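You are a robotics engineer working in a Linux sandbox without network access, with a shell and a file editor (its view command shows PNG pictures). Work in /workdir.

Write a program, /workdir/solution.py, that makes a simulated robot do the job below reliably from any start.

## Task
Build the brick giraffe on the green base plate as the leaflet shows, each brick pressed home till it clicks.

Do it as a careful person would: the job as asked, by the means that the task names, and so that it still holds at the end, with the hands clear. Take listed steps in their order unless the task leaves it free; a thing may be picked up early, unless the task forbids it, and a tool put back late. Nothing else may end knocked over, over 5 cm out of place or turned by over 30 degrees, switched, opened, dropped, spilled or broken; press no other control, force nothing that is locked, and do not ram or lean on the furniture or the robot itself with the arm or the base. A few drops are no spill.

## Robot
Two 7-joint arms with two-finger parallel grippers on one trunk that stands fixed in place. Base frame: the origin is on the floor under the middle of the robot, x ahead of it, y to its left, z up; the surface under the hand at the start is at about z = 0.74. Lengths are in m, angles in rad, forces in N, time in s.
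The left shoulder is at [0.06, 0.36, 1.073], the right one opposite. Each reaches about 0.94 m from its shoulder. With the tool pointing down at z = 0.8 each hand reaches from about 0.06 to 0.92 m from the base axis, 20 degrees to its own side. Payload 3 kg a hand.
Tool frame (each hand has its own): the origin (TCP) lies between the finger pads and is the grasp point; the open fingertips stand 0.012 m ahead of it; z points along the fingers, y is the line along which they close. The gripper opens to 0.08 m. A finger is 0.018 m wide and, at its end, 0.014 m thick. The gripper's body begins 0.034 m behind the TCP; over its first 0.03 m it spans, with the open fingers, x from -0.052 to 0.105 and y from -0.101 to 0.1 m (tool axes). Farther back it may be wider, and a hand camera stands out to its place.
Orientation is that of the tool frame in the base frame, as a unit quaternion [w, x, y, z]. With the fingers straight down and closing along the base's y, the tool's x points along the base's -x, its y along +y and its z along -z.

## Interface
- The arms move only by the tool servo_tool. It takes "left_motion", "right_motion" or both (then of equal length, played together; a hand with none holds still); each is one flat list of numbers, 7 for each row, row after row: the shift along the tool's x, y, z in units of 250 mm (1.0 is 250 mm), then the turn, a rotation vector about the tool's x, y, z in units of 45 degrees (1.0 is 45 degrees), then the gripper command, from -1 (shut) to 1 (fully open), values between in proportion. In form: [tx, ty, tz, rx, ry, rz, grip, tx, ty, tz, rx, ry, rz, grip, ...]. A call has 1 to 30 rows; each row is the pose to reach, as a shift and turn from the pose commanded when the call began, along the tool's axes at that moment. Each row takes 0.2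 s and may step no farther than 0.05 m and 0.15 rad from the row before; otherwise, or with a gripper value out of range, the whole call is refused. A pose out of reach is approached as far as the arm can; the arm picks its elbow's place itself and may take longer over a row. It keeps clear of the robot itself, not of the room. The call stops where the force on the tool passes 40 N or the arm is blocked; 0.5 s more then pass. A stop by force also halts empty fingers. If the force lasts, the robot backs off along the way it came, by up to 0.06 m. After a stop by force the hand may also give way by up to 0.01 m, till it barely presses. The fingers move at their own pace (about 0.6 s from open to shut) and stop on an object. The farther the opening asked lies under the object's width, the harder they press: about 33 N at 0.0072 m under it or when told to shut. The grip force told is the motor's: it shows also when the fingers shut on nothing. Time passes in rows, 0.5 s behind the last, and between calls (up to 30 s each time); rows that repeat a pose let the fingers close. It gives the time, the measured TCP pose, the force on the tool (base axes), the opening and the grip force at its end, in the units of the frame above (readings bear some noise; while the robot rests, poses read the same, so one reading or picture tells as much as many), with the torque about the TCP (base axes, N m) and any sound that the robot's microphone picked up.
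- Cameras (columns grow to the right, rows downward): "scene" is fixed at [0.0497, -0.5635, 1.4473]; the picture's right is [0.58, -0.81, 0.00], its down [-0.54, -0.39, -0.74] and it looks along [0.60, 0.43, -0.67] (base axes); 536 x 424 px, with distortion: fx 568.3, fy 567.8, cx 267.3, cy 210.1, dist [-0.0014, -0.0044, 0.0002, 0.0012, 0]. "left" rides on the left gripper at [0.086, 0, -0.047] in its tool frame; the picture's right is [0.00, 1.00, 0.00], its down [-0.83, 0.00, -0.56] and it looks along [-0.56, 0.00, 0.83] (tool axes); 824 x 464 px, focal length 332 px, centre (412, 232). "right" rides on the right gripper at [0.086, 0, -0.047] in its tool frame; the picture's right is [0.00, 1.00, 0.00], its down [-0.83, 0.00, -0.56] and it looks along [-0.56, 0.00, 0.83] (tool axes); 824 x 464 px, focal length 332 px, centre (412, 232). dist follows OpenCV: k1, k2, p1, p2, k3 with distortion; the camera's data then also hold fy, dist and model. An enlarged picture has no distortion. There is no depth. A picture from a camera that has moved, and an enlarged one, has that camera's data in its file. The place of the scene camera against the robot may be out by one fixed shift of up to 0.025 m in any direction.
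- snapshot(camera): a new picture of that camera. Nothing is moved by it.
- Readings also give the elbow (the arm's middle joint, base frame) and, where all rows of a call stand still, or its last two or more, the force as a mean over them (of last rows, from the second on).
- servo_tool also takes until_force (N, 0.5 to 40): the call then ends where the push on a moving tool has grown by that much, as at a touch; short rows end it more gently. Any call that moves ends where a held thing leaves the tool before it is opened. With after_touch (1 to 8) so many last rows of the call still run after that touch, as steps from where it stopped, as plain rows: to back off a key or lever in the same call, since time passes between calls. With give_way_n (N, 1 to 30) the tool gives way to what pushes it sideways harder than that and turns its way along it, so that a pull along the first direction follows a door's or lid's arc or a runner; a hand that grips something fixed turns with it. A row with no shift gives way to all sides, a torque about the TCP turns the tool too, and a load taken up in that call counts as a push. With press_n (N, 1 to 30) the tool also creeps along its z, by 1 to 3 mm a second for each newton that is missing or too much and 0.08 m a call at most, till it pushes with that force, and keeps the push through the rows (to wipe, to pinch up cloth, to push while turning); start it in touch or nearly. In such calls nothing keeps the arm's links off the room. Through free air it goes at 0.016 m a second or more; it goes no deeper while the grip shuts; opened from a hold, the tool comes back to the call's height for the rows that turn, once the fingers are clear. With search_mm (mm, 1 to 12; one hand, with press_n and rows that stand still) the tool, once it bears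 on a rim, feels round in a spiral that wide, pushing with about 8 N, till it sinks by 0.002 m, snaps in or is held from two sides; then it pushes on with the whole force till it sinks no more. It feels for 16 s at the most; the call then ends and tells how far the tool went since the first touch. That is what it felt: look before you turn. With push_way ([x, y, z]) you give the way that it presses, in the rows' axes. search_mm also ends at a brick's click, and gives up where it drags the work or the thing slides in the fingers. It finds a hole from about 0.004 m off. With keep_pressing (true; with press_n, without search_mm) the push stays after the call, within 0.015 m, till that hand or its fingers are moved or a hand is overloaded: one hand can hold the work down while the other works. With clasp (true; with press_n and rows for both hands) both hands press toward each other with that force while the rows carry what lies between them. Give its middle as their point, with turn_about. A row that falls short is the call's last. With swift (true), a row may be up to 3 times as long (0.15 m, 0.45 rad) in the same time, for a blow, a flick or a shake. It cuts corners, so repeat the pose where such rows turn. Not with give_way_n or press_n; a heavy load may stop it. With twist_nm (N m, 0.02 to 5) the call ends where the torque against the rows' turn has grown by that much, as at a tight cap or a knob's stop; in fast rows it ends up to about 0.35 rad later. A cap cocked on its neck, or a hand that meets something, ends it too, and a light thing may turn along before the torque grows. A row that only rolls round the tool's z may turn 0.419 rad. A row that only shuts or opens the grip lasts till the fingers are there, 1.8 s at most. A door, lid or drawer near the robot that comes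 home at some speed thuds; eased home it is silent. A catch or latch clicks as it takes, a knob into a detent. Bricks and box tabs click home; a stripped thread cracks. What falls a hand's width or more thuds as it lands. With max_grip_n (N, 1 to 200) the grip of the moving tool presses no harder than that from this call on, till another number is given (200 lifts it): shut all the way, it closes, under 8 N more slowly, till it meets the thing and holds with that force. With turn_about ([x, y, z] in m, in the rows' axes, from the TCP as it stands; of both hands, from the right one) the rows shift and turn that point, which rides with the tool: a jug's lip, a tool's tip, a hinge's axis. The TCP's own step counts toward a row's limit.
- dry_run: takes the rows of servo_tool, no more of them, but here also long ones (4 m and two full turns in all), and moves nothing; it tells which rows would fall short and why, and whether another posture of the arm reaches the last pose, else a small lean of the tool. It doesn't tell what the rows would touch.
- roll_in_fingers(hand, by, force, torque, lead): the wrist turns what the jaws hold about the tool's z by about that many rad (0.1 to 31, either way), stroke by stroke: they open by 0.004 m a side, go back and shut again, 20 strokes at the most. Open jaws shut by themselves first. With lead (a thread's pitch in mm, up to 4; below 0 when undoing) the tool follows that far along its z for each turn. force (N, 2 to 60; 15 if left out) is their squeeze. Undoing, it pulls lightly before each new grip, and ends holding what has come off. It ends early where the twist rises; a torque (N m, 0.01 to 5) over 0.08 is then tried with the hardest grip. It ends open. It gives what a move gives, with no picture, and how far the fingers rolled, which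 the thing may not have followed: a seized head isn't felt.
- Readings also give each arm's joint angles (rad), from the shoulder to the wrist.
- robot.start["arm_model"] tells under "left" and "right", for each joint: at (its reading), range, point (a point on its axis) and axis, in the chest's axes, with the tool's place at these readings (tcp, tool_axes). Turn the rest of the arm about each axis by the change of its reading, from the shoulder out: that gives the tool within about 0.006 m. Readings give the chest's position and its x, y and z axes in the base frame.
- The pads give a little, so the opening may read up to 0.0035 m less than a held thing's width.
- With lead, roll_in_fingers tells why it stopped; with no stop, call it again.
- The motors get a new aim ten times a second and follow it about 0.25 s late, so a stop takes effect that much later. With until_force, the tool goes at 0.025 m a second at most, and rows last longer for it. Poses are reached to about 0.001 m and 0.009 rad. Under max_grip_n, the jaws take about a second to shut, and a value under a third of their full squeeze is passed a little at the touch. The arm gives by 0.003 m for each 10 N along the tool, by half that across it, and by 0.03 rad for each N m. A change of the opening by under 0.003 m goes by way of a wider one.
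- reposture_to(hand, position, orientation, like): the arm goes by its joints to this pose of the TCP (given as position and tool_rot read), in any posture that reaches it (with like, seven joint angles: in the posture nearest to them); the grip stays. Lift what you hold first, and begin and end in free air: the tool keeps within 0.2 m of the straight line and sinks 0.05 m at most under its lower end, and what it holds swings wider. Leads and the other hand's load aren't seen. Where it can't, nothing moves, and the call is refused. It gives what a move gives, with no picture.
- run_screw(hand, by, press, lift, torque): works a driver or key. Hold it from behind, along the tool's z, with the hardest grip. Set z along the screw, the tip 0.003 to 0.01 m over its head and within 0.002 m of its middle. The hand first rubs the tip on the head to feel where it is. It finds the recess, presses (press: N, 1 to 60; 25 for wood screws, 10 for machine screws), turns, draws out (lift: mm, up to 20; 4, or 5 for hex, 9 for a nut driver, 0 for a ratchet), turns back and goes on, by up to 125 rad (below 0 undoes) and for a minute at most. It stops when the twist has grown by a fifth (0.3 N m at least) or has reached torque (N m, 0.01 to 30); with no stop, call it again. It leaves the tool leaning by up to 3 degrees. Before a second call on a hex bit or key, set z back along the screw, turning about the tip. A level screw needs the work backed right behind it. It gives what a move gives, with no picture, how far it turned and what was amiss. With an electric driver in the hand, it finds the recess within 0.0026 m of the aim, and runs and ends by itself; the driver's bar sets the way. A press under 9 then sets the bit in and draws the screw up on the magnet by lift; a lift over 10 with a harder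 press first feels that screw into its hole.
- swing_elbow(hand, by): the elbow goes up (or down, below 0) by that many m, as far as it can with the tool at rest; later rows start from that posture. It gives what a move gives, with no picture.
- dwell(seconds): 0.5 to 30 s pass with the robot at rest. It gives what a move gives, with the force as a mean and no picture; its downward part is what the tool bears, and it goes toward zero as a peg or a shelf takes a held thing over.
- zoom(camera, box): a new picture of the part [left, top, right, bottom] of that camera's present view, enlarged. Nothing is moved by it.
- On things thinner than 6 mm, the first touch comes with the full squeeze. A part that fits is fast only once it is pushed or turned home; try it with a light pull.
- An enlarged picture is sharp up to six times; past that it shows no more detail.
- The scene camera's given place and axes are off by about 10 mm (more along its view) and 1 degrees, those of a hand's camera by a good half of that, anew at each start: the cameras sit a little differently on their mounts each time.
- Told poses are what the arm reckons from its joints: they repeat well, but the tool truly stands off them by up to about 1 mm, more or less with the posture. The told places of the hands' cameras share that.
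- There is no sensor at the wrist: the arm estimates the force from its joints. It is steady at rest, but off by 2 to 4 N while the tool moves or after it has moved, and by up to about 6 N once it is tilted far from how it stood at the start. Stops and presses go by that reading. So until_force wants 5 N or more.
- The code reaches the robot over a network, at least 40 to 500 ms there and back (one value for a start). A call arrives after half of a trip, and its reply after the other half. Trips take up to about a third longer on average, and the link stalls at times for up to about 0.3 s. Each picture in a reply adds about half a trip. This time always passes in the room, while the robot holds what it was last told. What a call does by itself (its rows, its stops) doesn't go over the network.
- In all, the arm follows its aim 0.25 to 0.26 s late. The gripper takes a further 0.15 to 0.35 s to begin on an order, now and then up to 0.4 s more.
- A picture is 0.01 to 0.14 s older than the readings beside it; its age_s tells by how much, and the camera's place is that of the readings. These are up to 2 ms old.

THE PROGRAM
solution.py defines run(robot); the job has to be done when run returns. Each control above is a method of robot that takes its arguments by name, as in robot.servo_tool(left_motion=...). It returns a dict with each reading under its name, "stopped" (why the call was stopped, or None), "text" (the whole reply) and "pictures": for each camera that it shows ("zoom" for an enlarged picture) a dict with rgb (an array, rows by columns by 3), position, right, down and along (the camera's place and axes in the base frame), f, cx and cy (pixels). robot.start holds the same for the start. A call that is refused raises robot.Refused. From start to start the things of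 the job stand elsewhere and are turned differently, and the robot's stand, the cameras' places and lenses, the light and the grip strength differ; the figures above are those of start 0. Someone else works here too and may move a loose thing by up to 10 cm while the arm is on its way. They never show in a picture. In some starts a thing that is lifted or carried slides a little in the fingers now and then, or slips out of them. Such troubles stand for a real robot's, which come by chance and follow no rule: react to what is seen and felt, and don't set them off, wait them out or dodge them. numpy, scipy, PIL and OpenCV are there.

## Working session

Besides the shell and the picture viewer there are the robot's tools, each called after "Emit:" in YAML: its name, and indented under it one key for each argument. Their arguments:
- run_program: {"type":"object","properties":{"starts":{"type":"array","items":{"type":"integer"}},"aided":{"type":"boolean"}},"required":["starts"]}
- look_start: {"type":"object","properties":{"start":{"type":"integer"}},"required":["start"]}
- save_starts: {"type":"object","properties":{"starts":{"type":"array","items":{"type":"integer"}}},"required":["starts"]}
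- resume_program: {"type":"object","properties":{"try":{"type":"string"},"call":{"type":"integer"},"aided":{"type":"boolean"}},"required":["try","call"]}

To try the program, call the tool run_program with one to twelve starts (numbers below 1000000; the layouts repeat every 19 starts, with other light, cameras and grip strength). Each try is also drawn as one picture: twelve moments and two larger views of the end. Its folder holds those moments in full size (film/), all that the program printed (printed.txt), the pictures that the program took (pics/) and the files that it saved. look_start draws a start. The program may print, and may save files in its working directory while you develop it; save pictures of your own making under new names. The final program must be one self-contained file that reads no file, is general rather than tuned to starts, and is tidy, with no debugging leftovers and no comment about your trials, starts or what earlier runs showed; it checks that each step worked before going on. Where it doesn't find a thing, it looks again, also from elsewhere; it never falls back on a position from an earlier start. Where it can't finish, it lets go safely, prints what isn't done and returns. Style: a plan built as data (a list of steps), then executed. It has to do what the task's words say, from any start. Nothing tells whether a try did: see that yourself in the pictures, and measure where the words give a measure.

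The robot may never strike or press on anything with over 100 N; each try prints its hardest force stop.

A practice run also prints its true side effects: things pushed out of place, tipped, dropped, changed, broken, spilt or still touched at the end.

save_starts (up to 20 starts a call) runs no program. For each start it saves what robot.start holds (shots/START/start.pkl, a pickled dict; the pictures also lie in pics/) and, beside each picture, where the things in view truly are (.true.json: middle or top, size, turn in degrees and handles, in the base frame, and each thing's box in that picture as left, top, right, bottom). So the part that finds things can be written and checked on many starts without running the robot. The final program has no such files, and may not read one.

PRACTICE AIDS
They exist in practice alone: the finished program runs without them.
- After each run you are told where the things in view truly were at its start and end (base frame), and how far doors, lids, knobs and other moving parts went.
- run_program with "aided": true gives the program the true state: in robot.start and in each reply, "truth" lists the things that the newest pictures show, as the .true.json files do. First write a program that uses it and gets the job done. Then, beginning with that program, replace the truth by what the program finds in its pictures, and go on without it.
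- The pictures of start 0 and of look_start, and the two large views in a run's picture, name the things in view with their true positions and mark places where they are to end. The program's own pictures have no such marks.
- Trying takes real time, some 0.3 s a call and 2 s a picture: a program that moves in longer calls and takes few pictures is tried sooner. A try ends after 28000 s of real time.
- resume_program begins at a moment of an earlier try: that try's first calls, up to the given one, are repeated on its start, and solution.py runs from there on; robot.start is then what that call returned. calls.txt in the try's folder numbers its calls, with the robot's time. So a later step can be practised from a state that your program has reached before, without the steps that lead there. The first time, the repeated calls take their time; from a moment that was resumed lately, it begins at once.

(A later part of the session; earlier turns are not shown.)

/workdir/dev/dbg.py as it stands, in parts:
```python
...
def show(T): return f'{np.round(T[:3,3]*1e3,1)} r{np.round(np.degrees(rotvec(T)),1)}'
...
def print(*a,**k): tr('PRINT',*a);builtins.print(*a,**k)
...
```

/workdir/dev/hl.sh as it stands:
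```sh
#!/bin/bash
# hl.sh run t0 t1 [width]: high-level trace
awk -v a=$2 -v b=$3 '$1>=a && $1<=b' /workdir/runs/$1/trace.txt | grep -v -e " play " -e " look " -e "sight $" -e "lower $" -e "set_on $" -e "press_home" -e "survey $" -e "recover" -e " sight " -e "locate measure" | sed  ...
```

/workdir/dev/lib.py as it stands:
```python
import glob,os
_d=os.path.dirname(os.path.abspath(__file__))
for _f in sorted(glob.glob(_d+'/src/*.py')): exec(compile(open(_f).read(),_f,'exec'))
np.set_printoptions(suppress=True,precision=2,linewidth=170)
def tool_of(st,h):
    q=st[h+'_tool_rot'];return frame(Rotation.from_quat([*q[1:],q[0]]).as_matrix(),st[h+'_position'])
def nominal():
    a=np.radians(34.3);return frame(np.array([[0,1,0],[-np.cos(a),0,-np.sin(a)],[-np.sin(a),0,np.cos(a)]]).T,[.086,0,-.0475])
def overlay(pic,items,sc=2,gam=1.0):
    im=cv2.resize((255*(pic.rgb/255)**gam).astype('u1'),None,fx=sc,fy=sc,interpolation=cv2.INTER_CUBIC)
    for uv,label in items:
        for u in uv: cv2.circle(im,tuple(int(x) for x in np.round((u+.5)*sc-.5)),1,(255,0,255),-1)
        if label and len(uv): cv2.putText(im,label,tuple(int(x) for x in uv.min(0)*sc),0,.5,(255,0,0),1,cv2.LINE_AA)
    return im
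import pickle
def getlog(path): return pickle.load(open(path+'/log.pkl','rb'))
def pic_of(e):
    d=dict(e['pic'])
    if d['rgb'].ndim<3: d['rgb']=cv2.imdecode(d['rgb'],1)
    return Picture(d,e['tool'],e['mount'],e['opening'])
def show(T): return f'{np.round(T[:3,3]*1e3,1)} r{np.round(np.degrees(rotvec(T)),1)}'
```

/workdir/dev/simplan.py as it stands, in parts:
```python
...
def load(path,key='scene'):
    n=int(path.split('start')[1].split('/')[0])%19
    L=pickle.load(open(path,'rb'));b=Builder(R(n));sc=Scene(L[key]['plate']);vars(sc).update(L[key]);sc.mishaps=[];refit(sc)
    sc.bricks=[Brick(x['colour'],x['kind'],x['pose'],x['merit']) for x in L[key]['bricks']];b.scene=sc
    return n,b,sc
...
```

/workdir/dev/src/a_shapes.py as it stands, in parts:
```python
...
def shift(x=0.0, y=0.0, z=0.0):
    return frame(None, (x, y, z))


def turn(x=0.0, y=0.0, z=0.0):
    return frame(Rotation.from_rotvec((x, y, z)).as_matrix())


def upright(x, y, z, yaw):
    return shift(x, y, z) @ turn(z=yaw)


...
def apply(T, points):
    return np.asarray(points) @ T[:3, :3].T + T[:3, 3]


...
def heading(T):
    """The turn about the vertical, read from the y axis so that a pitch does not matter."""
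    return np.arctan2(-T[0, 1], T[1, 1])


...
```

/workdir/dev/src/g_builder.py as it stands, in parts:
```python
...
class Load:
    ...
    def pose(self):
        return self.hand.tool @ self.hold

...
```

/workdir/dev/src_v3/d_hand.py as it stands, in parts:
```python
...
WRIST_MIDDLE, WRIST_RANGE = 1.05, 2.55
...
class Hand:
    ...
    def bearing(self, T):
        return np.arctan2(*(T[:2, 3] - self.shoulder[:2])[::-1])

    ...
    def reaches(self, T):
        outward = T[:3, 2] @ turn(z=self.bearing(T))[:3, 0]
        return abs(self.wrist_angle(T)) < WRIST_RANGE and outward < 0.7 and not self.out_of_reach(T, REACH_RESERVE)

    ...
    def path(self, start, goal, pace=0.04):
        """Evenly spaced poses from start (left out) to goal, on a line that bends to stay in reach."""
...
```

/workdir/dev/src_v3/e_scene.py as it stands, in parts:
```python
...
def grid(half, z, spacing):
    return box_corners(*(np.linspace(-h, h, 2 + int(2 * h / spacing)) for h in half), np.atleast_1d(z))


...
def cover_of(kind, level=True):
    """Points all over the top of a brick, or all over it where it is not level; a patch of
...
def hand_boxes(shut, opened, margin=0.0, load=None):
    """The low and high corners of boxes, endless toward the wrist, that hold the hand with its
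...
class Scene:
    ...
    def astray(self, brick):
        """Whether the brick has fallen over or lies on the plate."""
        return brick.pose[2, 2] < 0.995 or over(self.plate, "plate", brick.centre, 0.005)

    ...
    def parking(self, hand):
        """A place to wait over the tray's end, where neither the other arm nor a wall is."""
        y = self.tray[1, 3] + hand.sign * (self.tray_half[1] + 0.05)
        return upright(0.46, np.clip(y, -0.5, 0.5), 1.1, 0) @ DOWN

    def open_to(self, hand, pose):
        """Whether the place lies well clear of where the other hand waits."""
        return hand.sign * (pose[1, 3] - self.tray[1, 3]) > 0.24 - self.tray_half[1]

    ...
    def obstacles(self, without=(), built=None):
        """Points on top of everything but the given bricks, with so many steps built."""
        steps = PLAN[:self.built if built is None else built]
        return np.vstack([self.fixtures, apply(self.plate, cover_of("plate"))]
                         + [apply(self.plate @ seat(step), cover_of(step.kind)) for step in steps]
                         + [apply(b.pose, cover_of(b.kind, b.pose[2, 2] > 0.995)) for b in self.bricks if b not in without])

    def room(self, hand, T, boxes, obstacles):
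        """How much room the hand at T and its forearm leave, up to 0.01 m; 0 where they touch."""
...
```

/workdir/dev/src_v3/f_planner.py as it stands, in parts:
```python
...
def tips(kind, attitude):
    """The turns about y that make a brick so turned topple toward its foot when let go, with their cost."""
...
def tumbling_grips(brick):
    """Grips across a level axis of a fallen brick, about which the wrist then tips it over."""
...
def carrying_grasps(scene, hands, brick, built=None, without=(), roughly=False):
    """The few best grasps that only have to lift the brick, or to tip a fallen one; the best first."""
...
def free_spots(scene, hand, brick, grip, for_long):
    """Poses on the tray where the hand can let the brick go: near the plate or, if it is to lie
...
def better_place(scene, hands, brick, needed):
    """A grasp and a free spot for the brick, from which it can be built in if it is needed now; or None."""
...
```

```bash
cd /workdir && grep -e DROPPED -e "AFTER DROPS" -e EXP runs/015_start{2,6,10,16}/trace.txt | sed 's/  */ /g; s/runs.015_//; s/.trace.txt//' | cut -c1-330; dev/hl.sh 015_start6 330 760 150 | grep -v -e "locate pinpoint" -e "^[0-9. ]*inspect" | head -70
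```

```text
start2: 119.9 DROPPED yellow 2x2 [ 607.3 -148.4 864. ] h-103.1 tilt51.6
start2: 134.3 DROPPED black horn [560.7 92.9 864. ] h-88.2 tilt51.6
start2: 153.6 DROPPED yellow 2x3 slope [ 575.3 -415.6 864. ] h54.0 tilt51.6
start2: 167.2 DROPPED light green 2x2 [ 589.9 -340.9 864. ] h62.2 tilt51.6
start2: 201.1 AFTER DROPS ['yellow 2x2 [ 610. -192. 759.] up 1.00 m0.095', 'black None [511. 608. 750.] up 1.00 m0.000', 'black None [556. 625. 750.] up 1.00 m0.000', 'black horn [559. 94. 756.] up 0.00 m0.044']
start6: 123.6 DROPPED yellow 2x2 [ 485.1 -111.1 864. ] h-108.1 tilt57.3
start6: 139.6 DROPPED black horn [429.3 164.3 864. ] h-88.1 tilt51.6
start6: 155.6 DROPPED yellow 2x2 slope [531.4 149.4 864. ] h-84.2 tilt51.6
start6: 171.2 DROPPED yellow 2x6 [546. 59.6 864. ] h-91.9 tilt51.6
start6: 236.2 AFTER DROPS ['black None [403. 716. 751.] up 1.00 m0.000', 'black None [463. 727. 751.] up 1.00 m0.000', 'yellow 2x2 [ 477. -139. 771.] up 1.00 m0.073', 'yellow 2x6 [515. 62. 765.] up -0.00 m0.269', 'yellow 2x2 slope [607. 174. 759.] up -0.75 m0.174', 'black horn [418. 164. 757.] up 0.00 m0.033']
start10: 132.7 DROPPED yellow 2x2 [ 416.1 -101.8 864. ] h96.1 tilt51.6
start10: 149.6 DROPPED black horn [394.9 158.5 864. ] h-31.0 tilt51.6
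start10: 149.6 EXP ValueError('min() iterable argument is empty')
start10: 163.3 DROPPED yellow 2x6 [409.5 218.4 864. ] h-22.1 tilt51.6
start10: 227.2 AFTER DROPS ['black None [431. 685. 751.] up 1.00 m0.000', 'black None [351. 666. 751.] up 1.00 m0.000', 'black None [396. 673. 751.] up 1.00 m0.000', 'yellow 2x2 [ 420. -134. 775.] up 0.00 m0.155', 'black horn [401. 171. 757.] up 0.00 m0.032', 'yellow 2x6 [430. 269. 761.] up -1.00 m0.549']
start16: 119.8 DROPPED light green 2x2 [569. 134.3 864. ] h104.3 tilt51.6
start16: 136.3 DROPPED black horn [543.9 274.1 864. ] h-70.2 tilt51.6
start16: 148.1 DROPPED yellow 2x2 slope [672.4 382.2 864. ] h-58.1 tilt51.6
start16: 166.6 DROPPED yellow 2x3 [ 525.7 -145.4 864. ] h84.9 tilt51.6
start16: 204.4 AFTER DROPS ['black None [348. 13. 750.] up 1.00 m0.000', 'light green 2x2 [583. 134. 770.] up 1.00 m0.190', 'black horn [548. 276. 756.] up 0.00 m0.044']
 333.9 -> inspect ['yellow 2x2 slope [619. -47. 759.] up -0.75 m0.183']
 333.9 pick left black horn [429.2 164.4 756.7] h-87.4 t90.0 up 0.00 grip [ 0. 9.6 15.9] h90.0 t64.2 open 0.030 cost 0.63
 350.6 lay_down [411. 163.6 751.5] h100.8 t19.8
 371.5 -> inspect ['black horn [409. 163. 760.] up 1.00 m0.060']
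 371.5 pick left yellow 2x2 [ 475.9 -137.8 783. ] h76.3 t0.0 up -1.00 grip [ 0. -0. 5.9] h-90.0 t5.7 open 0.046 cost 4.05
 388.4 lay_down [531.4 149.4 772.2] h-174.2 t0.0
 402.8 -> inspect ['yellow 2x2 [533. 148. 761.] up -1.00 m0.206']
 402.8 pick left yellow 2x6 [588.4 62.6 796.5] h102.7 t90.0 up 0.00 grip [-39.8 -0. 10.9] h-180.0 t90.0 open 0.046 cost -0.00
 419.2 lay_down [539.9 64.1 790.9] h-152.3 t61.9
 430.2 -> inspect []
 430.2 pick right yellow 2x2 slope [625.8 -43.9 764.2] h-155.4 t41.5 up -0.75 grip [-7.1 0. -7.7] h0.0 t15.7 open 0.045 cost 2.46
 449.6 lay_down [ 621.7 -364.1 801.1] h-60.1 t50.7
 469.5 -> inspect ['yellow 2x2 slope [ 620. -358. 762.] up 0.00 m0.069']
 469.5 pick left yellow 2x2 [532.5 147.7 772.2] h5.8 t0.0 up -1.00 grip [ 0. -0. 5.9] h-0.0 t5.7 open 0.046 cost 4.05
 489.4 lay_down [531.4 149.4 772.2] h-84.2 t0.0
 500.2 -> inspect ['yellow 2x2 [531. 150. 761.] up -1.00 m0.208']
 500.2 pick right yellow 2x2 slope [ 616.1 -349.9 764.5] h118.1 t90.0 up 0.00 grip [15.7 -0. 14.2] h-0.0 t81.4 open 0.045 cost 0.11
 514.4 PRINT trouble: the brick is not where it was seen
 548.4 -> inspect ['yellow 2x2 [531. 150. 761.] up -1.00 m0.208']
 560.5 -> inspect ['yellow 2x2 slope [ 620. -358. 762.] up -0.00 m0.067']
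 560.5 -> survey plate [ 485.1 -111.1 748.8] h4.8 t0.0 stock {('black', None): 1}
 560.5 carry_out ======== 0 black 2x2
 560.5 pick left yellow 2x2 [531.3 149.6 772.2] h5.7 t0.0 up -1.00 grip [ 0. -0. 5.9] h-0.0 t5.7 open 0.046 cost 4.05
 576.3 lay_down [532.4 149.4 772.2] h-84.2 t0.0
 587.2 -> inspect ['yellow 2x2 [533. 150. 761.] up -1.00 m0.211']
 587.2 pick right yellow 2x2 slope [ 616.1 -350. 764.5] h117.7 t90.0 up -0.00 grip [15.8 -0. 14.2] h-0.0 t81.4 open 0.046 cost 0.11
 601.0 PRINT trouble: the brick is not where it was seen
 636.1 -> inspect ['yellow 2x2 [532. 150. 761.] up -1.00 m0.207']
 647.2 -> inspect ['yellow 2x2 slope [ 620. -356. 762.] up -0.61 m0.137']
 647.2 -> survey plate [ 485.1 -111.1 748.8] h4.8 t0.0 stock {('black', None): 1}
 647.2 carry_out ======== 0 black 2x2
 647.2 pick left yellow 2x2 [532.4 150.3 772.2] h5.4 t0.0 up -1.00 grip [ 0. -0. 5.9] h-0.0 t5.7 open 0.046 cost 4.05
 663.6 lay_down [532.4 154.3 772.2] h-3.5 t0.0
 671.5 -> inspect ['yellow 2x2 [533. 155. 761.] up -1.00 m0.212']
 671.5 pick right yellow 2x2 slope [ 624. -363.7 765.4] h118.3 t52.1 up -0.61 grip [-18.5 0. 3.6] h-180.0 t69.3 open 0.046 cost 1.31
 687.7 lay_down [ 623.3 -379.5 772.3] h118.3 t49.7
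 700.0 -> inspect ['yellow 2x2 slope [ 629. -388. 758.] up 1.00 m0.171']
 700.0 pick left yellow 2x2 [533.4 154.6 772.2] h86.6 t0.0 up -1.00 grip [0. 0. 5.9] h-180.0 t5.7 open 0.046 cost 4.05
 714.0 lay_down [532.4 154.3 772.2] h96.3 t0.0
 723.0 -> inspect ['yellow 2x2 [533. 154. 761.] up -1.00 m0.209']
 723.0 pick left yellow 2x2 [533.1 154.4 772.2] h5.7 t0.0 up -1.00 grip [0. 0. 5.9] h0.0 t5.7 open 0.046 cost 4.05
 737.1 lay_down [532.4 154.3 772.2] h-83.7 t0.0
 748.2 -> inspect ['yellow 2x2 [533. 154. 761.] up -1.00 m0.210']
 748.2 pick left yellow 2x2 [532.7 153.9 772.2] h5.8 t0.0 up -1.00 grip [ 0. -0. 5.9] h-0.0 t5.7 open 0.046 cost 4.05
```

```bash
cd /workdir && cat dev/simplan.py | head -60; sed -n 1,60p dev/src/c_find.py
```

```text
import sys,pickle,time,glob;sys.path.insert(0,'dev')
from lib import *
class R:
    def __init__(s,n): s.start=pickle.load(open(f'shots/{n}/start.pkl','rb'))
def put(h,T):
    h.readings[h.side+'_position']=list(T[:3,3]);q=Rotation.from_matrix(T[:3,:3]).as_quat();h.readings[h.side+'_tool_rot']=[q[3],*q[:3]]
def refit(sc):
    if sc.fixtures is None: return
    a,b=sc.tray_half+RIM_WIDTH/2
    rims=[apply(shift(x,y),grid(half,RIM_HEIGHT,0.006)) for side in(-1,1) for x,y,half in((side*a,0,(RIM_WIDTH/2,b)),(0,side*b,(a,RIM_WIDTH/2)))]
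    sc.fixtures=np.vstack([sc.fixtures,apply(sc.tray,np.vstack(rims))])
def load(path,key='scene'):
    n=int(path.split('start')[1].split('/')[0])%19
    L=pickle.load(open(path,'rb'));b=Builder(R(n));sc=Scene(L[key]['plate']);vars(sc).update(L[key]);sc.mishaps=[];refit(sc)
    sc.bricks=[Brick(x['colour'],x['kind'],x['pose'],x['merit']) for x in L[key]['bricks']];b.scene=sc
    return n,b,sc
def topple(kind,spot):
    if spot[2,2]>.995: return spot
    best=max([(np.trace((upright(0,0,0,a)@r)[:3,:3].T@spot[:3,:3])+(r[2,2]-spot[2,2])*1.2,a,k) for k,r in enumerate(RESTS(kind)) for a in np.arange(0,6.28,.1)])
    return upright(*apply(spot,centre_of(kind))[:2],.749,best[1])@RESTS(kind)[best[2]]
def RESTS(kind):
    spins=np.arange(0,6.2,symmetry(kind))
    return [np.eye(4)]+[r@turn(z=a) for r in fallen_poses(kind) for a in spins]
def simulate(b,sc):
    out=[];t=time.time()
    for h in b.hands: put(h,sc.parking(h))
    try:
        while sc.built<len(PLAN) and len(out)<45:
            step=PLAN[sc.built];g,spot=next_action(sc,b.hands);h=g.hand
            for o in b.hands:
                if o is not h: put(o,sc.parking(o))
            T=g.brick.pose@g.spin@g.grip.pose;sc.route(h,shift(z=.03)@T);put(h,T);sc.bricks.remove(g.brick)
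            goal=(sc.plate@seat(step) if spot is None else spot)@g.grip.pose
            sc.route(h,shift(z=.04)@goal,apply(inverse(g.grip.pose),shape_of(g.brick.kind).corners));put(h,shift(z=.04)@goal)
            pitch=round(np.degrees(np.arccos(min(1,-g.grip.pose[2,2]))))
            tag=('' if abs(g.grip.pose[2,3]-GRIP_HEIGHT)<1e-4 else f'h{g.grip.pose[2,3]*1e3:.0f}')+(f'p{pitch}' if pitch else '')+('n' if g.opening<g.grip.width+.01 else '')
            if spot is None: sc.built+=1;out.append(h.side[0].upper()+tag)
            else: g.brick.pose=topple(g.brick.kind,spot);g.brick.laid_at=sc.built;sc.bricks.append(g.brick);out.append(f'({h.side[0]} {g.brick.kind} {tag})')
    except Trouble as e: out.append(f'TROUBLE {sc.built} {e}')
    return ' '.join(out),round(time.time()-t,1)
if __name__=='__main__':
    for path in sys.argv[1:]:
        n,b,sc=load(path)
        if len(sc.bricks)>5: print(n,*simulate(b,sc))
# ------------------------------------------------------------------------------ finding things

TABLE = 0.74
WORKSPACE = np.array([[0.15, -0.8], [1.05, 0.8]])


class Brick:
    """A loose brick; its kind is None where a patch of its colour fits no brick. It is checked once
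    it has been looked at closely, and laid_at tells during which step a hand last laid it down."""

    def __init__(self, colour, kind, pose, merit=0.0):
        self.colour, self.kind, self.pose, self.merit = colour, kind, pose, merit
        self.checked, self.laid_at = False, None

    @property
    def stands(self):
        return self.pose[2, 2] > 0.88

    @property
    def centre(self):
        return apply(self.pose, centre_of(self.kind or "2x2"))

    @property
    def corners(self):
        return apply(self.pose, shape_of(self.kind).corners)

    @contextlib.contextmanager
    def supposed_at(self, pose):
        true, self.pose = self.pose, pose
        yield
        self.pose = true


def symmetry(kind):
    """The least turn about its studs' axis that brings the brick into itself."""
    columns, rows, form = KINDS[kind]
    return 2 * np.pi if form == "slope" else np.pi / 2 if columns == rows else np.pi


def all_turns(kind, rest):
    """The turns about the vertical that it takes to try a brick that rests so."""
    if abs(rest[2, 2]) < 0.99:
        return np.arange(0, 2 * np.pi, 0.0022 / np.linalg.norm(np.r_[half_size(kind), 0.008]))
    return [0.0] if kind == "horn" else np.arange(0, symmetry(kind), 0.0022 / np.linalg.norm(half_size(kind)))


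def fills(picture, mask, pixels, kind, pose):
    """Whether the whole brick lies in the picture, has the mask's colour and is not dwarfed by the patch."""
    corners = apply(pose, shape_of(kind).corners)
    inside = picture.silhouette(corners) & picture.free
    return (picture.holds(picture.project(corners), 0).all() and inside.any() and mask[inside].mean() > 0.4
            and (kind != "horn" or inside.sum() > 0.4 * len(pixels)))


def patch_fits(picture, pixels, kind, rests, floors, blockers):
    """The best fit of a brick to a patch for each way to rest on each floor."""
    shape = shape_of(kind)
    for floor, rest in product(floors, rests):
        patch = picture.on_level(pixels, floor + apply(rest, centre_of(kind))[2])
        extent = max(cv2.minAreaRect(patch[:, :2].astype(np.float32))[1])
```

```bash
cd /workdir && sed -n 60,215p dev/src/c_find.py; for r in 2 10 16; do echo == $r; dev/hl.sh 015_start$r 200 1500 130 | grep -e " pick " -e PRINT | grep -v "up 1.00" | awk '{print $1,$3,$4,$5,$6,$(NF-10),$(NF-9),$(NF-8),$NF}' | head -40 | paste - - ; done
```

```text
        extent = max(cv2.minAreaRect(patch[:, :2].astype(np.float32))[1])
        length = np.ptp(apply(rest, shape.corners)[:, :2], axis=0).max()
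        if length < 1.3 * extent:
            guesses = [upright(*patch.mean(0)[:2], floor, a) @ rest for a in all_turns(kind, rest)]
            radius = np.clip((extent - length) / 2, 0.008 * min(len(floors), 2), 0.04)
            yield kind, locate(picture, shape, guesses, radius, STANDING, blockers)


def identify(picture, mask, colour, pixels, floors, blockers, closely):
    """The brick that best explains a patch, or None; a close look also allows for fallen ones."""
    def weighed(kind, fit):
        """The fit, with its support raised or lowered by how well the colour agrees."""
        bonus = picture.agreement(mask, shape_of(kind), fit.pose) - 0.65 if closely else 0
        return fit._replace(support=fit.support + bonus)

    def plausible(fits):
        return sorted((f for f in fits if fills(picture, mask, pixels, f[0], f[1].pose)),
                      key=lambda f: -merit_of(weighed(*f)))

    def in_doubt(fits):
        return closely and not (fits and fits[0][1].support > CONVINCING)

    def in_full_view(fits):
        return [(kind, refine(picture, shape_of(kind), fit.pose, STANDING, blockers)) for kind, fit in fits]

    kinds, patch = {step.kind for step in PLAN if step.colour == colour}, picture.only(grown(mask, 2))
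    fits = plausible(f for kind in kinds for f in patch_fits(picture, pixels, kind, [np.eye(4)], floors, blockers))
    if in_doubt(fits):
        fits = plausible(fits + in_full_view(
            f for kind in kinds for f in patch_fits(patch, pixels, kind, fallen_poses(kind), floors, blockers)))
    if in_doubt(fits):
        fits = plausible(fits + in_full_view((kind, with_lean(patch, kind, fit, blockers)) for kind, fit in fits[:4]))
    return next((Brick(colour, kind, fit.pose, merit_of(fit)) for kind, fit in fits if weighed(kind, fit).support > 0.45), None)


def look_alikes(kind, pose):
    """The kinds and poses for which a brick of that kind and pose is easily mistaken."""
    if kind == "horn":
        return [(kind, pose @ shift(z=LAYER + STUD_HEIGHT) @ turn(y=np.pi))]
    family = [other for other in KINDS if KINDS[other][:2] == KINDS[kind][:2] and pose[2, 2] > 0.88]
    step = np.pi / 2 if "2x2" in kind else np.pi
    return [(other, T) for other in family for T in turned(pose, np.arange(0, symmetry(other) - 0.1, step))]


def find_bricks(picture, masks, floors_at, model, focus):
    """All bricks, and other patches of their colours, that the picture shows from steeply above.
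    floors_at gives the heights on which a brick at a pixel may rest, model the shape of each brick
    that is built in, and focus the point to look at closely, if any."""
    hidden = np.any([picture.silhouette(shape.corners) for shape in model] + [np.zeros_like(picture.free)], 0)
    hidden = grown(hidden, 1 + round(0.003 * picture.scale(model[-1].corners[0]))) if model else hidden
    blockers, found = [shape.solids[:1] for shape in model], []
    for colour in {step.colour for step in PLAN}:
        waiting = blobs(tidy(masks[colour] & ~hidden))
        while waiting:
            pixels = waiting.pop()
            floors = floors_at(picture, pixels.mean(0))
            middle = picture.on_level(pixels.mean(0), floors[0] + LAYER / 2)
            offset = middle - picture.eye
            area = len(pixels) / picture.scale(middle) ** 2
            least = 0.00007 if colour == "black" else 0.0004
            if (not least < area < 0.009 or np.linalg.norm(offset[:2]) > -1.1 * offset[2]
                    or (middle[:2] < WORKSPACE[0]).any() or (middle[:2] > WORKSPACE[1]).any()):
                continue
            closely = focus is not None and (np.linalg.norm(pixels - picture.project(focus), axis=1).min()
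                                             < 0.035 * picture.scale(focus))
            brick = identify(picture, masks[colour], colour, pixels, floors, blockers, closely)
            if brick is None:
                if picture.holds(pixels, 2).all():
                    spot = picture.on_level(pixels.mean(0), floors[-1] + LAYER / 2)
                    found.append(Brick(colour, None, shift(*spot[:2], floors[-1])))
                continue
            found.append(brick)
            rest = np.zeros_like(hidden)
            rest[pixels[:, 1], pixels[:, 0]] = True
            rest &= ~grown(picture.silhouette(brick.corners), 2)
            if rest.sum() < 0.9 * len(pixels):
                waiting += blobs(tidy(rest))
    return found


def find_plate(picture, masks, floor, model):
    """The fit of the plate, with what is built on it, to the picture's green, or None."""
    fits = []
    for pixels in blobs(grown(tidy(masks["green"]), 2))[:3]:
        patch = picture.on_level(pixels, floor + PLATE_THICKNESS)[:, :2]
        middle, sides, angle = cv2.minAreaRect(patch.astype(np.float32))
        if 0.13 < max(sides) < 0.22 and 0.07 < min(sides) < 0.14:
            guess = upright(*middle, floor, np.radians(angle + 90 * (sides[0] < sides[1])))
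            angles = [a + half for a in np.radians(np.arange(-4.5, 5, 1.5)) for half in (0, np.pi)]
            fit = locate(picture, model, turned(guess, angles), 0.012, LYING)
            fits.append(on_right_studs(picture, model, fit, LYING))
    fits = [fit for fit in fits if fit.support > 0.4]
    return max(fits, key=merit_of) if fits else None


def find_tray(pictures, masks, plate):
    """The pose of the middle of the tray's floor and its half sides, or None."""
    floor, border = plate[2, 3], []
    for picture, mask in zip(pictures, masks):
        patches = [(picture.on_level(p[::5], floor), p) for p in blobs(tidy(mask["grey"]))[:6]]
        near = [(np.linalg.norm(points - plate[:3, 3], axis=1) < 0.14).sum() for points, _ in patches]
        if not near or max(near) < 100:
            continue
        pixels = patches[np.argmax(near)][1]
        inside = np.zeros_like(mask["grey"])
        inside[pixels[:, 1], pixels[:, 0]] = True
        edge = inside & grown(~inside, 1) & grown(tidy(mask["wood"]) & ~grown(mask["yellow"], 4), 4)
        points = picture.on_level(np.argwhere(edge)[:, ::-1], floor)
        border.append(points[np.linalg.norm(points - picture.eye, axis=1) < 0.65, :2])
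    if sum(map(len, border)) < 300:
        return None
    border = np.vstack(border)

    def best_sides(yaw):
        local = border @ turn(z=yaw)[:2, :2]
        sides, votes = [], 0
        for values, middle in zip(local.T, plate[:2, 3] @ turn(z=yaw)[:2, :2]):
            for sign in (-1, 1):
                counts, bins = np.histogram(sign * (values - middle), np.arange(0.04, 0.8, 0.002))
                counts = np.convolve(counts, [1, 2, 1], "same")
                sides.append(middle + sign * (bins[counts.argmax()] + 0.001))
                votes += counts.max()
        return votes, yaw, np.reshape(sides, (2, 2))

    _, yaw, sides = max((best_sides(a) for a in np.radians(np.arange(-40, 40, 0.25))), key=lambda found: found[0])
    return turn(z=yaw) @ shift(*sides.mean(1), floor), np.diff(sides)[:, 0] / 2


def find_leaflet(pictures, masks, tray, half):
    """The pose of the middle of the leaflet's foot behind the tray and its half width, or None."""
    xs, ys = half[0] + np.arange(0.012, 0.2, 0.002), np.arange(-half[1] - 0.2, half[1] + 0.2, 0.004)
    grid = apply(tray, box_corners(xs, ys, (0,))).reshape(len(xs), len(ys), 3)
    foot = []
    for picture, mask in zip(pictures, masks):
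        pixels = picture.project(grid).astype(np.float32)
        paper = cv2.remap(tidy(mask["grey"]).astype(np.uint8), pixels, None, cv2.INTER_NEAREST) > 0
        foot += [grid[paper[:, k].argmax(), k, :2] for k in range(len(ys)) if paper[1:, k].any() and not paper[0, k]]
    if len(foot) < 40:
        return None
    foot, lines = np.array(foot), []
    for yaw in heading(tray) + np.radians(np.arange(-30, 30, 0.5)):
        depth, along = (foot @ turn(z=yaw)[:2, :2]).T
        counts, bins = np.histogram(depth, np.arange(depth.min(), depth.max() + 0.012, 0.004))
        middle = bins[np.convolve(counts, [1, 1, 1], "same").argmax()] + 0.002
        on_line = abs(depth - middle) < 0.006
        lines.append((on_line.sum(), yaw, np.median(depth[on_line]), np.percentile(along[on_line], [1, 99])))
    _, yaw, depth, ends = max(lines, key=lambda line: line[0])
    if ends[1] - ends[0] < 0.25:
        return None
    return turn(z=yaw) @ shift(depth, ends.mean(), tray[2, 3]), (ends[1] - ends[0]) / 2 + 0.01


== 2
214.6 left black horn [570.1 0.00 grip [-0. 0.69	255.3 right yellow 2x2 [ grip [ 0. 4.05
282.3 right yellow 2x2 [ -1.00 grip [0. 4.05	303.6 right yellow 2x2 [ -1.00 grip [0. 4.05
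325.9 right yellow 2x2 [ -1.00 grip [0. 4.05	347.8 right yellow 2x2 [ -1.00 grip [0. 4.05
370.6 right yellow 2x2 [ -1.00 grip [0. 4.05	392.6 right yellow 2x2 [ -1.00 grip [0. 4.05
414.8 right yellow 2x2 [ -1.00 grip [0. 4.05	437.1 right yellow 2x2 [ -1.00 grip [0. 4.05
459.1 right yellow 2x2 [ -1.00 grip [0. 4.05	481.2 right yellow 2x2 [ -1.00 grip [0. 4.05
503.3 right yellow 2x2 [ -1.00 grip [0. 4.05	
== 10
227.2 right yellow 2x2 [ grip [ 0. 0.11	265.6 left black horn [395.9 0.00 grip [-0. 1.53
297.6 left yellow 2x6 [430.1 -1.00 grip [-0. 4.05	319.2 left yellow 2x6 [380.1 -1.00 grip [-0. 4.05
352.5 left yellow 2x6 [380.2 -1.00 grip [0. 4.05	383.9 left yellow 2x6 [381.4 -1.00 grip [-0. 4.05
416.9 left yellow 2x6 [379.9 -1.00 grip [0. 4.05	448.8 left yellow 2x6 [379.9 -1.00 grip [0. 4.05
480.6 left yellow 2x6 [380.3 -1.00 grip [-0. 4.05	510.4 left yellow 2x6 [379.5 -1.00 grip [0. 4.05
542.6 left yellow 2x6 [380.3 -1.00 grip [-0. 4.05	573.9 left yellow 2x6 [380.8 -1.00 grip [-0. 4.05
604.4 left yellow 2x6 [380.1 -1.00 grip [-0. 4.05	637.3 left yellow 2x6 [380.9 -1.00 grip [-0. 4.05
== 16
227.6 left black horn [537.4 grip [ 0. 4.05	248.8 left black horn [554.5 grip [ 0. 4.05
268.9 left black horn [553.7 grip [ 0. 4.05	288.6 left black horn [554.3 0.00 grip [-0. 4.05
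308.4 left black horn [554. grip [ 0. 4.05	328.6 left black horn [555.1 grip [ 0. 4.05
348.1 left black horn [555. grip [ 0. 4.05	366.2 left black horn [555.9 grip [ 0. 4.05
383.8 left black horn [558.2 grip [ 0. 4.05	400.7 left black horn [555. grip [ 0. 4.05
417.8 left black horn [554.5 grip [ 0. 4.05	435.4 left black horn [554.3 grip [ 0. 4.05
455.4 left black horn [555.1 grip [ 0. 4.05	awk: cmd. line:1: (FILENAME=- FNR=14) fatal: attempt to access field -2
awk: cmd. line:1: (FILENAME=- FNR=15) fatal: attempt to access field -2
awk: cmd. line:1: (FILENAME=- FNR=14) fatal: attempt to access field -2
```

```bash
cd /workdir && cat > dev/t31.py <<'E'
import sys;sys.path.insert(0,'dev')
from simplan import *
n,b,sc=load('runs/015_start6/log.pkl','last')
for x in sc.bricks:
    if sc.astray(x):
        print(x.kind,show(x.pose),x.pose[2,2])
        g=tumbling_grips(x);print(len(g),[round(q.cost,2) for q in g][:10])
        print(list(tips(x.kind,turn(y=np.pi))))
        print(len(carrying_grasps(sc,b.hands,x)))
E
python3 dev/t31.py; diff <(sed -n '/^def tips/,/^def grip_heights/p' dev/src_v2/f_planner.py) <(sed -n '/^def tips/,/^def grip_heights/p' dev/src/f_planner.py); sed -n 1,40p dev/mc.py
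```

```text
2x2 [532.6 149.4 772.2] r[   8.7 -179.8    0. ] -0.9999999999999958
228 [np.float64(0.4), np.float64(1.42), np.float64(0.35), np.float64(0.67), np.float64(1.29), np.float64(0.38), np.float64(1.4), np.float64(0.33), np.float64(0.65), np.float64(1.27)]
[(np.float64(1.5050000000000001), np.float64(0.0)), (np.float64(1.33), np.float64(0.4))]
4
import sys,os;os.environ['OMP_NUM_THREADS']='1';os.environ['OPENBLAS_NUM_THREADS']='1';sys.path.insert(0,'dev')
from simplan import *
paths=[f'runs/008_start{n}/log.pkl' for n in(2,5,6,8,10,12,13)]+sorted(glob.glob('runs/010_start*/log.pkl'))
def scene(seed):
    rng=np.random.default_rng(seed);n,b,sc=load(paths[seed%len(paths)]);sc.bricks=[]
    for st in PLAN:
        while True:
            x,y=rng.uniform(-.19,.19),rng.uniform(-.37,.5)
            if x>.135 and (y<.3 or rng.random()<.5): continue
            if x<-.135 and rng.random()<.4: continue
            p=apply(sc.tray,(x,y,0))
            if p[0]>.86 or p[0]<.28: continue
            T=upright(*p[:2],sc.level(p),rng.uniform(0,6.28));c=apply(T,cover_of(st.kind))
            ob=np.vstack([sc.fixtures,apply(sc.plate,cover_of('plate'))]);t=cKDTree(ob[:,:2])
            if t.query(c[:,:2])[0].min()<.003 or over(sc.plate,'plate',p,.045): continue
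            if sc.bricks and cKDTree(np.vstack([apply(o.pose,cover_of(o.kind)) for o in sc.bricks])[:,:2]).query(c[:,:2])[0].min()<.015: continue
            sc.bricks.append(Brick(st.colour,st.kind,T,1));break
    return n,b,sc
if __name__=='__main__':
    for seed in range(int(sys.argv[1]),int(sys.argv[2])):
        n,b,sc=scene(seed);r,t=simulate(b,sc)
        print(seed,n,r.count('('),t,r[r.index('TROUBLE'):] if 'TROUBLE' in r else 'ok' if sc.built==20 else 'LOOP '+r[-150:],flush=True)
```

```bash
cd /workdir && cat >> dev/t31.py <<'E'
        for h in b.hands:
            for g in carrying_grasps(sc,[h],x):
                print(h.side,round(g.cost,2),show(g.grip.rest@g.grip.pose),len(list(islice(free_spots(sc,h,x,g.grip,True),5))))
        for h in b.hands: put(h,sc.parking(h))
        r=better_place(sc,b.hands,x,False);print(r and (r[0].cost,show(r[1])))
E
python3 dev/t31.py; dev/hl.sh 015_start16 200 270 170 | head -30
```

```text
2x2 [532.6 149.4 772.2] r[   8.7 -179.8    0. ] -0.9999999999999958
228 [np.float64(0.4), np.float64(1.42), np.float64(0.35), np.float64(0.67), np.float64(1.29), np.float64(0.38), np.float64(1.4), np.float64(0.33), np.float64(0.65), np.float64(1.27)]
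[(np.float64(1.5050000000000001), np.float64(0.0)), (np.float64(1.33), np.float64(0.4))]
4
left 1.18 [ 9.4 -0.  35.6] r[   0. -121.    0.] 0
left 1.42 [10.6 -0.  35.6] r[   0. -121.    0.] 0
left 1.46 [10.6  0.  35.6] r[   0. -121.    0.] 0
left 1.98 [ 9.4 -0.  54.1] r[   0.  -112.4    0. ] 0
(np.float64(4.05), '[531.6 148.7 772.2] r[-120.8 -133.5   -0. ]')
 204.4 -> inspect ['black horn [548. 276. 756.] up 0.00 m0.044']
 204.4 -> survey plate [569. 134.3 748.5] h3.4 t0.0 stock {('black', None): 1}
 204.4 AFTER DROPS ['black None [348. 13. 750.] up 1.00 m0.000', 'light green 2x2 [583. 134. 770.] up 1.00 m0.190', 'black horn [548. 276. 756.] up 0.00 m0.044']
 204.4 carry_out ======== 0 black 2x2
 204.4 pick left light green 2x2 [583.5 134.4 759.3] h26.7 t0.0 up 1.00 grip [ 0. 0. 18.5] h-0.0 t0.0 open 0.045 cost 0.00
 214.0 locate pinpoint sup 0.74 seen 0.41 [0.4 0.7 0.5] r[ 0. 0. -0.2]
 218.2 lay_down [601.8 290.6 748.5] h-67.5 t0.0
 227.6 pick left black horn [537.4 272.3 756.4] h111.5 t90.0 up 0.00 grip [ 0. 9.6 10.9] h90.0 t84.3 open 0.030 cost 4.05
 233.2 locate pinpoint sup 0.69 seen 0.14 [ 0.2 -0.2 -0.9] r[ 0. -0.5 -0. ]
 236.9 lay_down [554.7 275.8 756.4] h-80.0 t90.0
 247.2 inspect black horn [544. 274. 756.] up 0.00 m0.000
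 248.8 -> inspect ['black horn [544. 273. 756.] up 0.00 m0.041']
 248.8 pick left black horn [554.5 274.6 756.4] h-76.1 t90.0 up 0.00 grip [ 0. 9.6 10.9] h90.0 t89.6 open 0.039 cost 4.05
 256.3 locate pinpoint sup 0.65 seen 0.09 [-1.4 2. 0.1] r[-0. -0.1 -0. ]
 260.0 lay_down [554.4 277. 756.4] h-70.2 t90.0
 266.0 inspect black horn [544. 275. 756.] up 0.00 m0.000
 268.9 -> inspect ['black horn [543. 276. 756.] up 0.00 m0.039']
 268.9 pick left black horn [553.7 279.2 756.4] h-70.4 t90.0 up 0.00 grip [ 0. 9.6 10.9] h90.0 t89.6 open 0.039 cost 4.05
```

```bash
cd /workdir && cat dev/mc2.py; tail -5 dev/mc2.txt; wc -l dev/mc2.txt; grep -c ok dev/mc2.txt; cat > dev/t32.py <<'E'
import sys;sys.path.insert(0,'dev')
from simplan import *
n,b,sc=load('runs/015_start6/log.pkl','last')
x=[x for x in sc.bricks if sc.astray(x)][0];h=b.hands[0]
g=carrying_grasps(sc,[h],x)[0];grip=g.grip
ob=sc.obstacles([x],20);c=Counter()
spots = apply(sc.tray, grid(sc.tray_half - 0.03, 0, 0.03))
nearest=cKDTree(ob[:,:2]).query
for spot in spots:
    for angle in (0, 0.7, -0.7, 1.4, -1.4, 2.1, -2.1):
        yaw = h.bearing(shift(*spot)) - h.sign * WRIST_MIDDLE + angle - heading(grip.rest @ grip.pose)
        pose = upright(*spot, yaw) @ grip.rest;T=pose@grip.pose
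        if nearest(apply(pose, cover_of(x.kind))[:, :2])[0].min() < .035: c['near']+=1
        elif not sc.open_to(h,T): c['open']+=1
        elif not h.reaches(T): c['reach']+=1
        elif not sc.room(h,T,hand_boxes(grip.width,grip.width+.012),ob): c['room']+=1
        else: c['ok']+=1
print(c)
E
python3 dev/t32.py
```

```text
import sys;sys.path.insert(0,'dev')
from mc import *
import simplan
def fallen(seed):
    rng=np.random.default_rng(seed+999);n,b,sc=scene(seed)
    k=int(rng.integers(0,20)) if seed%3 else int(rng.choice([7,10,12,16,17,18]));sc.built=k;sc.bricks=sc.bricks[k:];br=sc.bricks.pop(0)
    rests=fallen_poses(br.kind);ri=int(rng.integers(len(rests)))
    while True:
        p=sc.plate[:3,3]+np.r_[rng.normal(0,[.07,.15]),0];onp=over(sc.plate,'plate',p,-.008)
        T=upright(*p[:2],sc.level(p)+onp*.0108,rng.uniform(0,6.28))@rests[ri];c=apply(T,cover_of(br.kind,False))
        ob=sc.obstacles();ob=ob[ob[:,2]>T[2,3]*0+sc.level(p)+onp*.0108+.001]
        if cKDTree(ob[:,:2]).query(c[:,:2])[0].min()>.004 and p[0]<.84 and p[0]>.3: break
    br.pose=T;sc.bricks.append(br);return n,b,sc,br,ri,onp
if __name__=='__main__':
  for seed in range(int(sys.argv[1]),int(sys.argv[2])):
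    n,b,sc,br,ri,onp=fallen(seed);k=sc.built;out=[];t=time.time()
    for h in b.hands: put(h,sc.parking(h))
    try:
        for _ in range(8):
            g,spot=next_action(sc,b.hands)
            if spot is None or br.stands: break
            T=g.brick.pose@g.spin@g.grip.pose;U=spot@g.grip.pose;d=lambda T:round(np.degrees(np.arccos(min(1,-T[2,2]))))
            out.append(f'{g.hand.side[0]}:{d(T)}>{d(U)} drop{(apply(spot,shape_of(g.brick.kind).corners)[:,2].min()-sc.tray[2,3])*1e3:.0f} c{g.cost:.1f}' if g.brick is br else 'other')
            g.brick.pose=topple(g.brick.kind,spot);g.brick.laid_at=sc.built
    except Trouble as e: out.append(str(e))
    print(seed,k,br.kind,'rest',ri,'plate' if onp else '','OK' if br.stands else 'FAIL',out,round(time.time()-t,1),flush=True)
43 15 2x2 rest 0  OK ['r:9>50 drop0 c0.1'] 1.4
44 13 2x2 rest 0  OK ['l:23>23 drop0 c4.2', 'l:9>50 drop0 c0.1'] 1.4
45 10 2x2 slope rest 0  OK ['r:26>28 drop0 c0.2'] 0.3
46 14 2x2 rest 1  OK ['r:26>50 drop0 c0.6', 'r:9>50 drop0 c0.1'] 1.0
47 0 2x2 rest 0 plate OK ['r:34>24 drop0 c0.2'] 0.8
24 dev/mc2.txt
0
Counter({'near': 1538, 'open': 106, 'reach': 55, 'room': 50, 'ok': 1})
```

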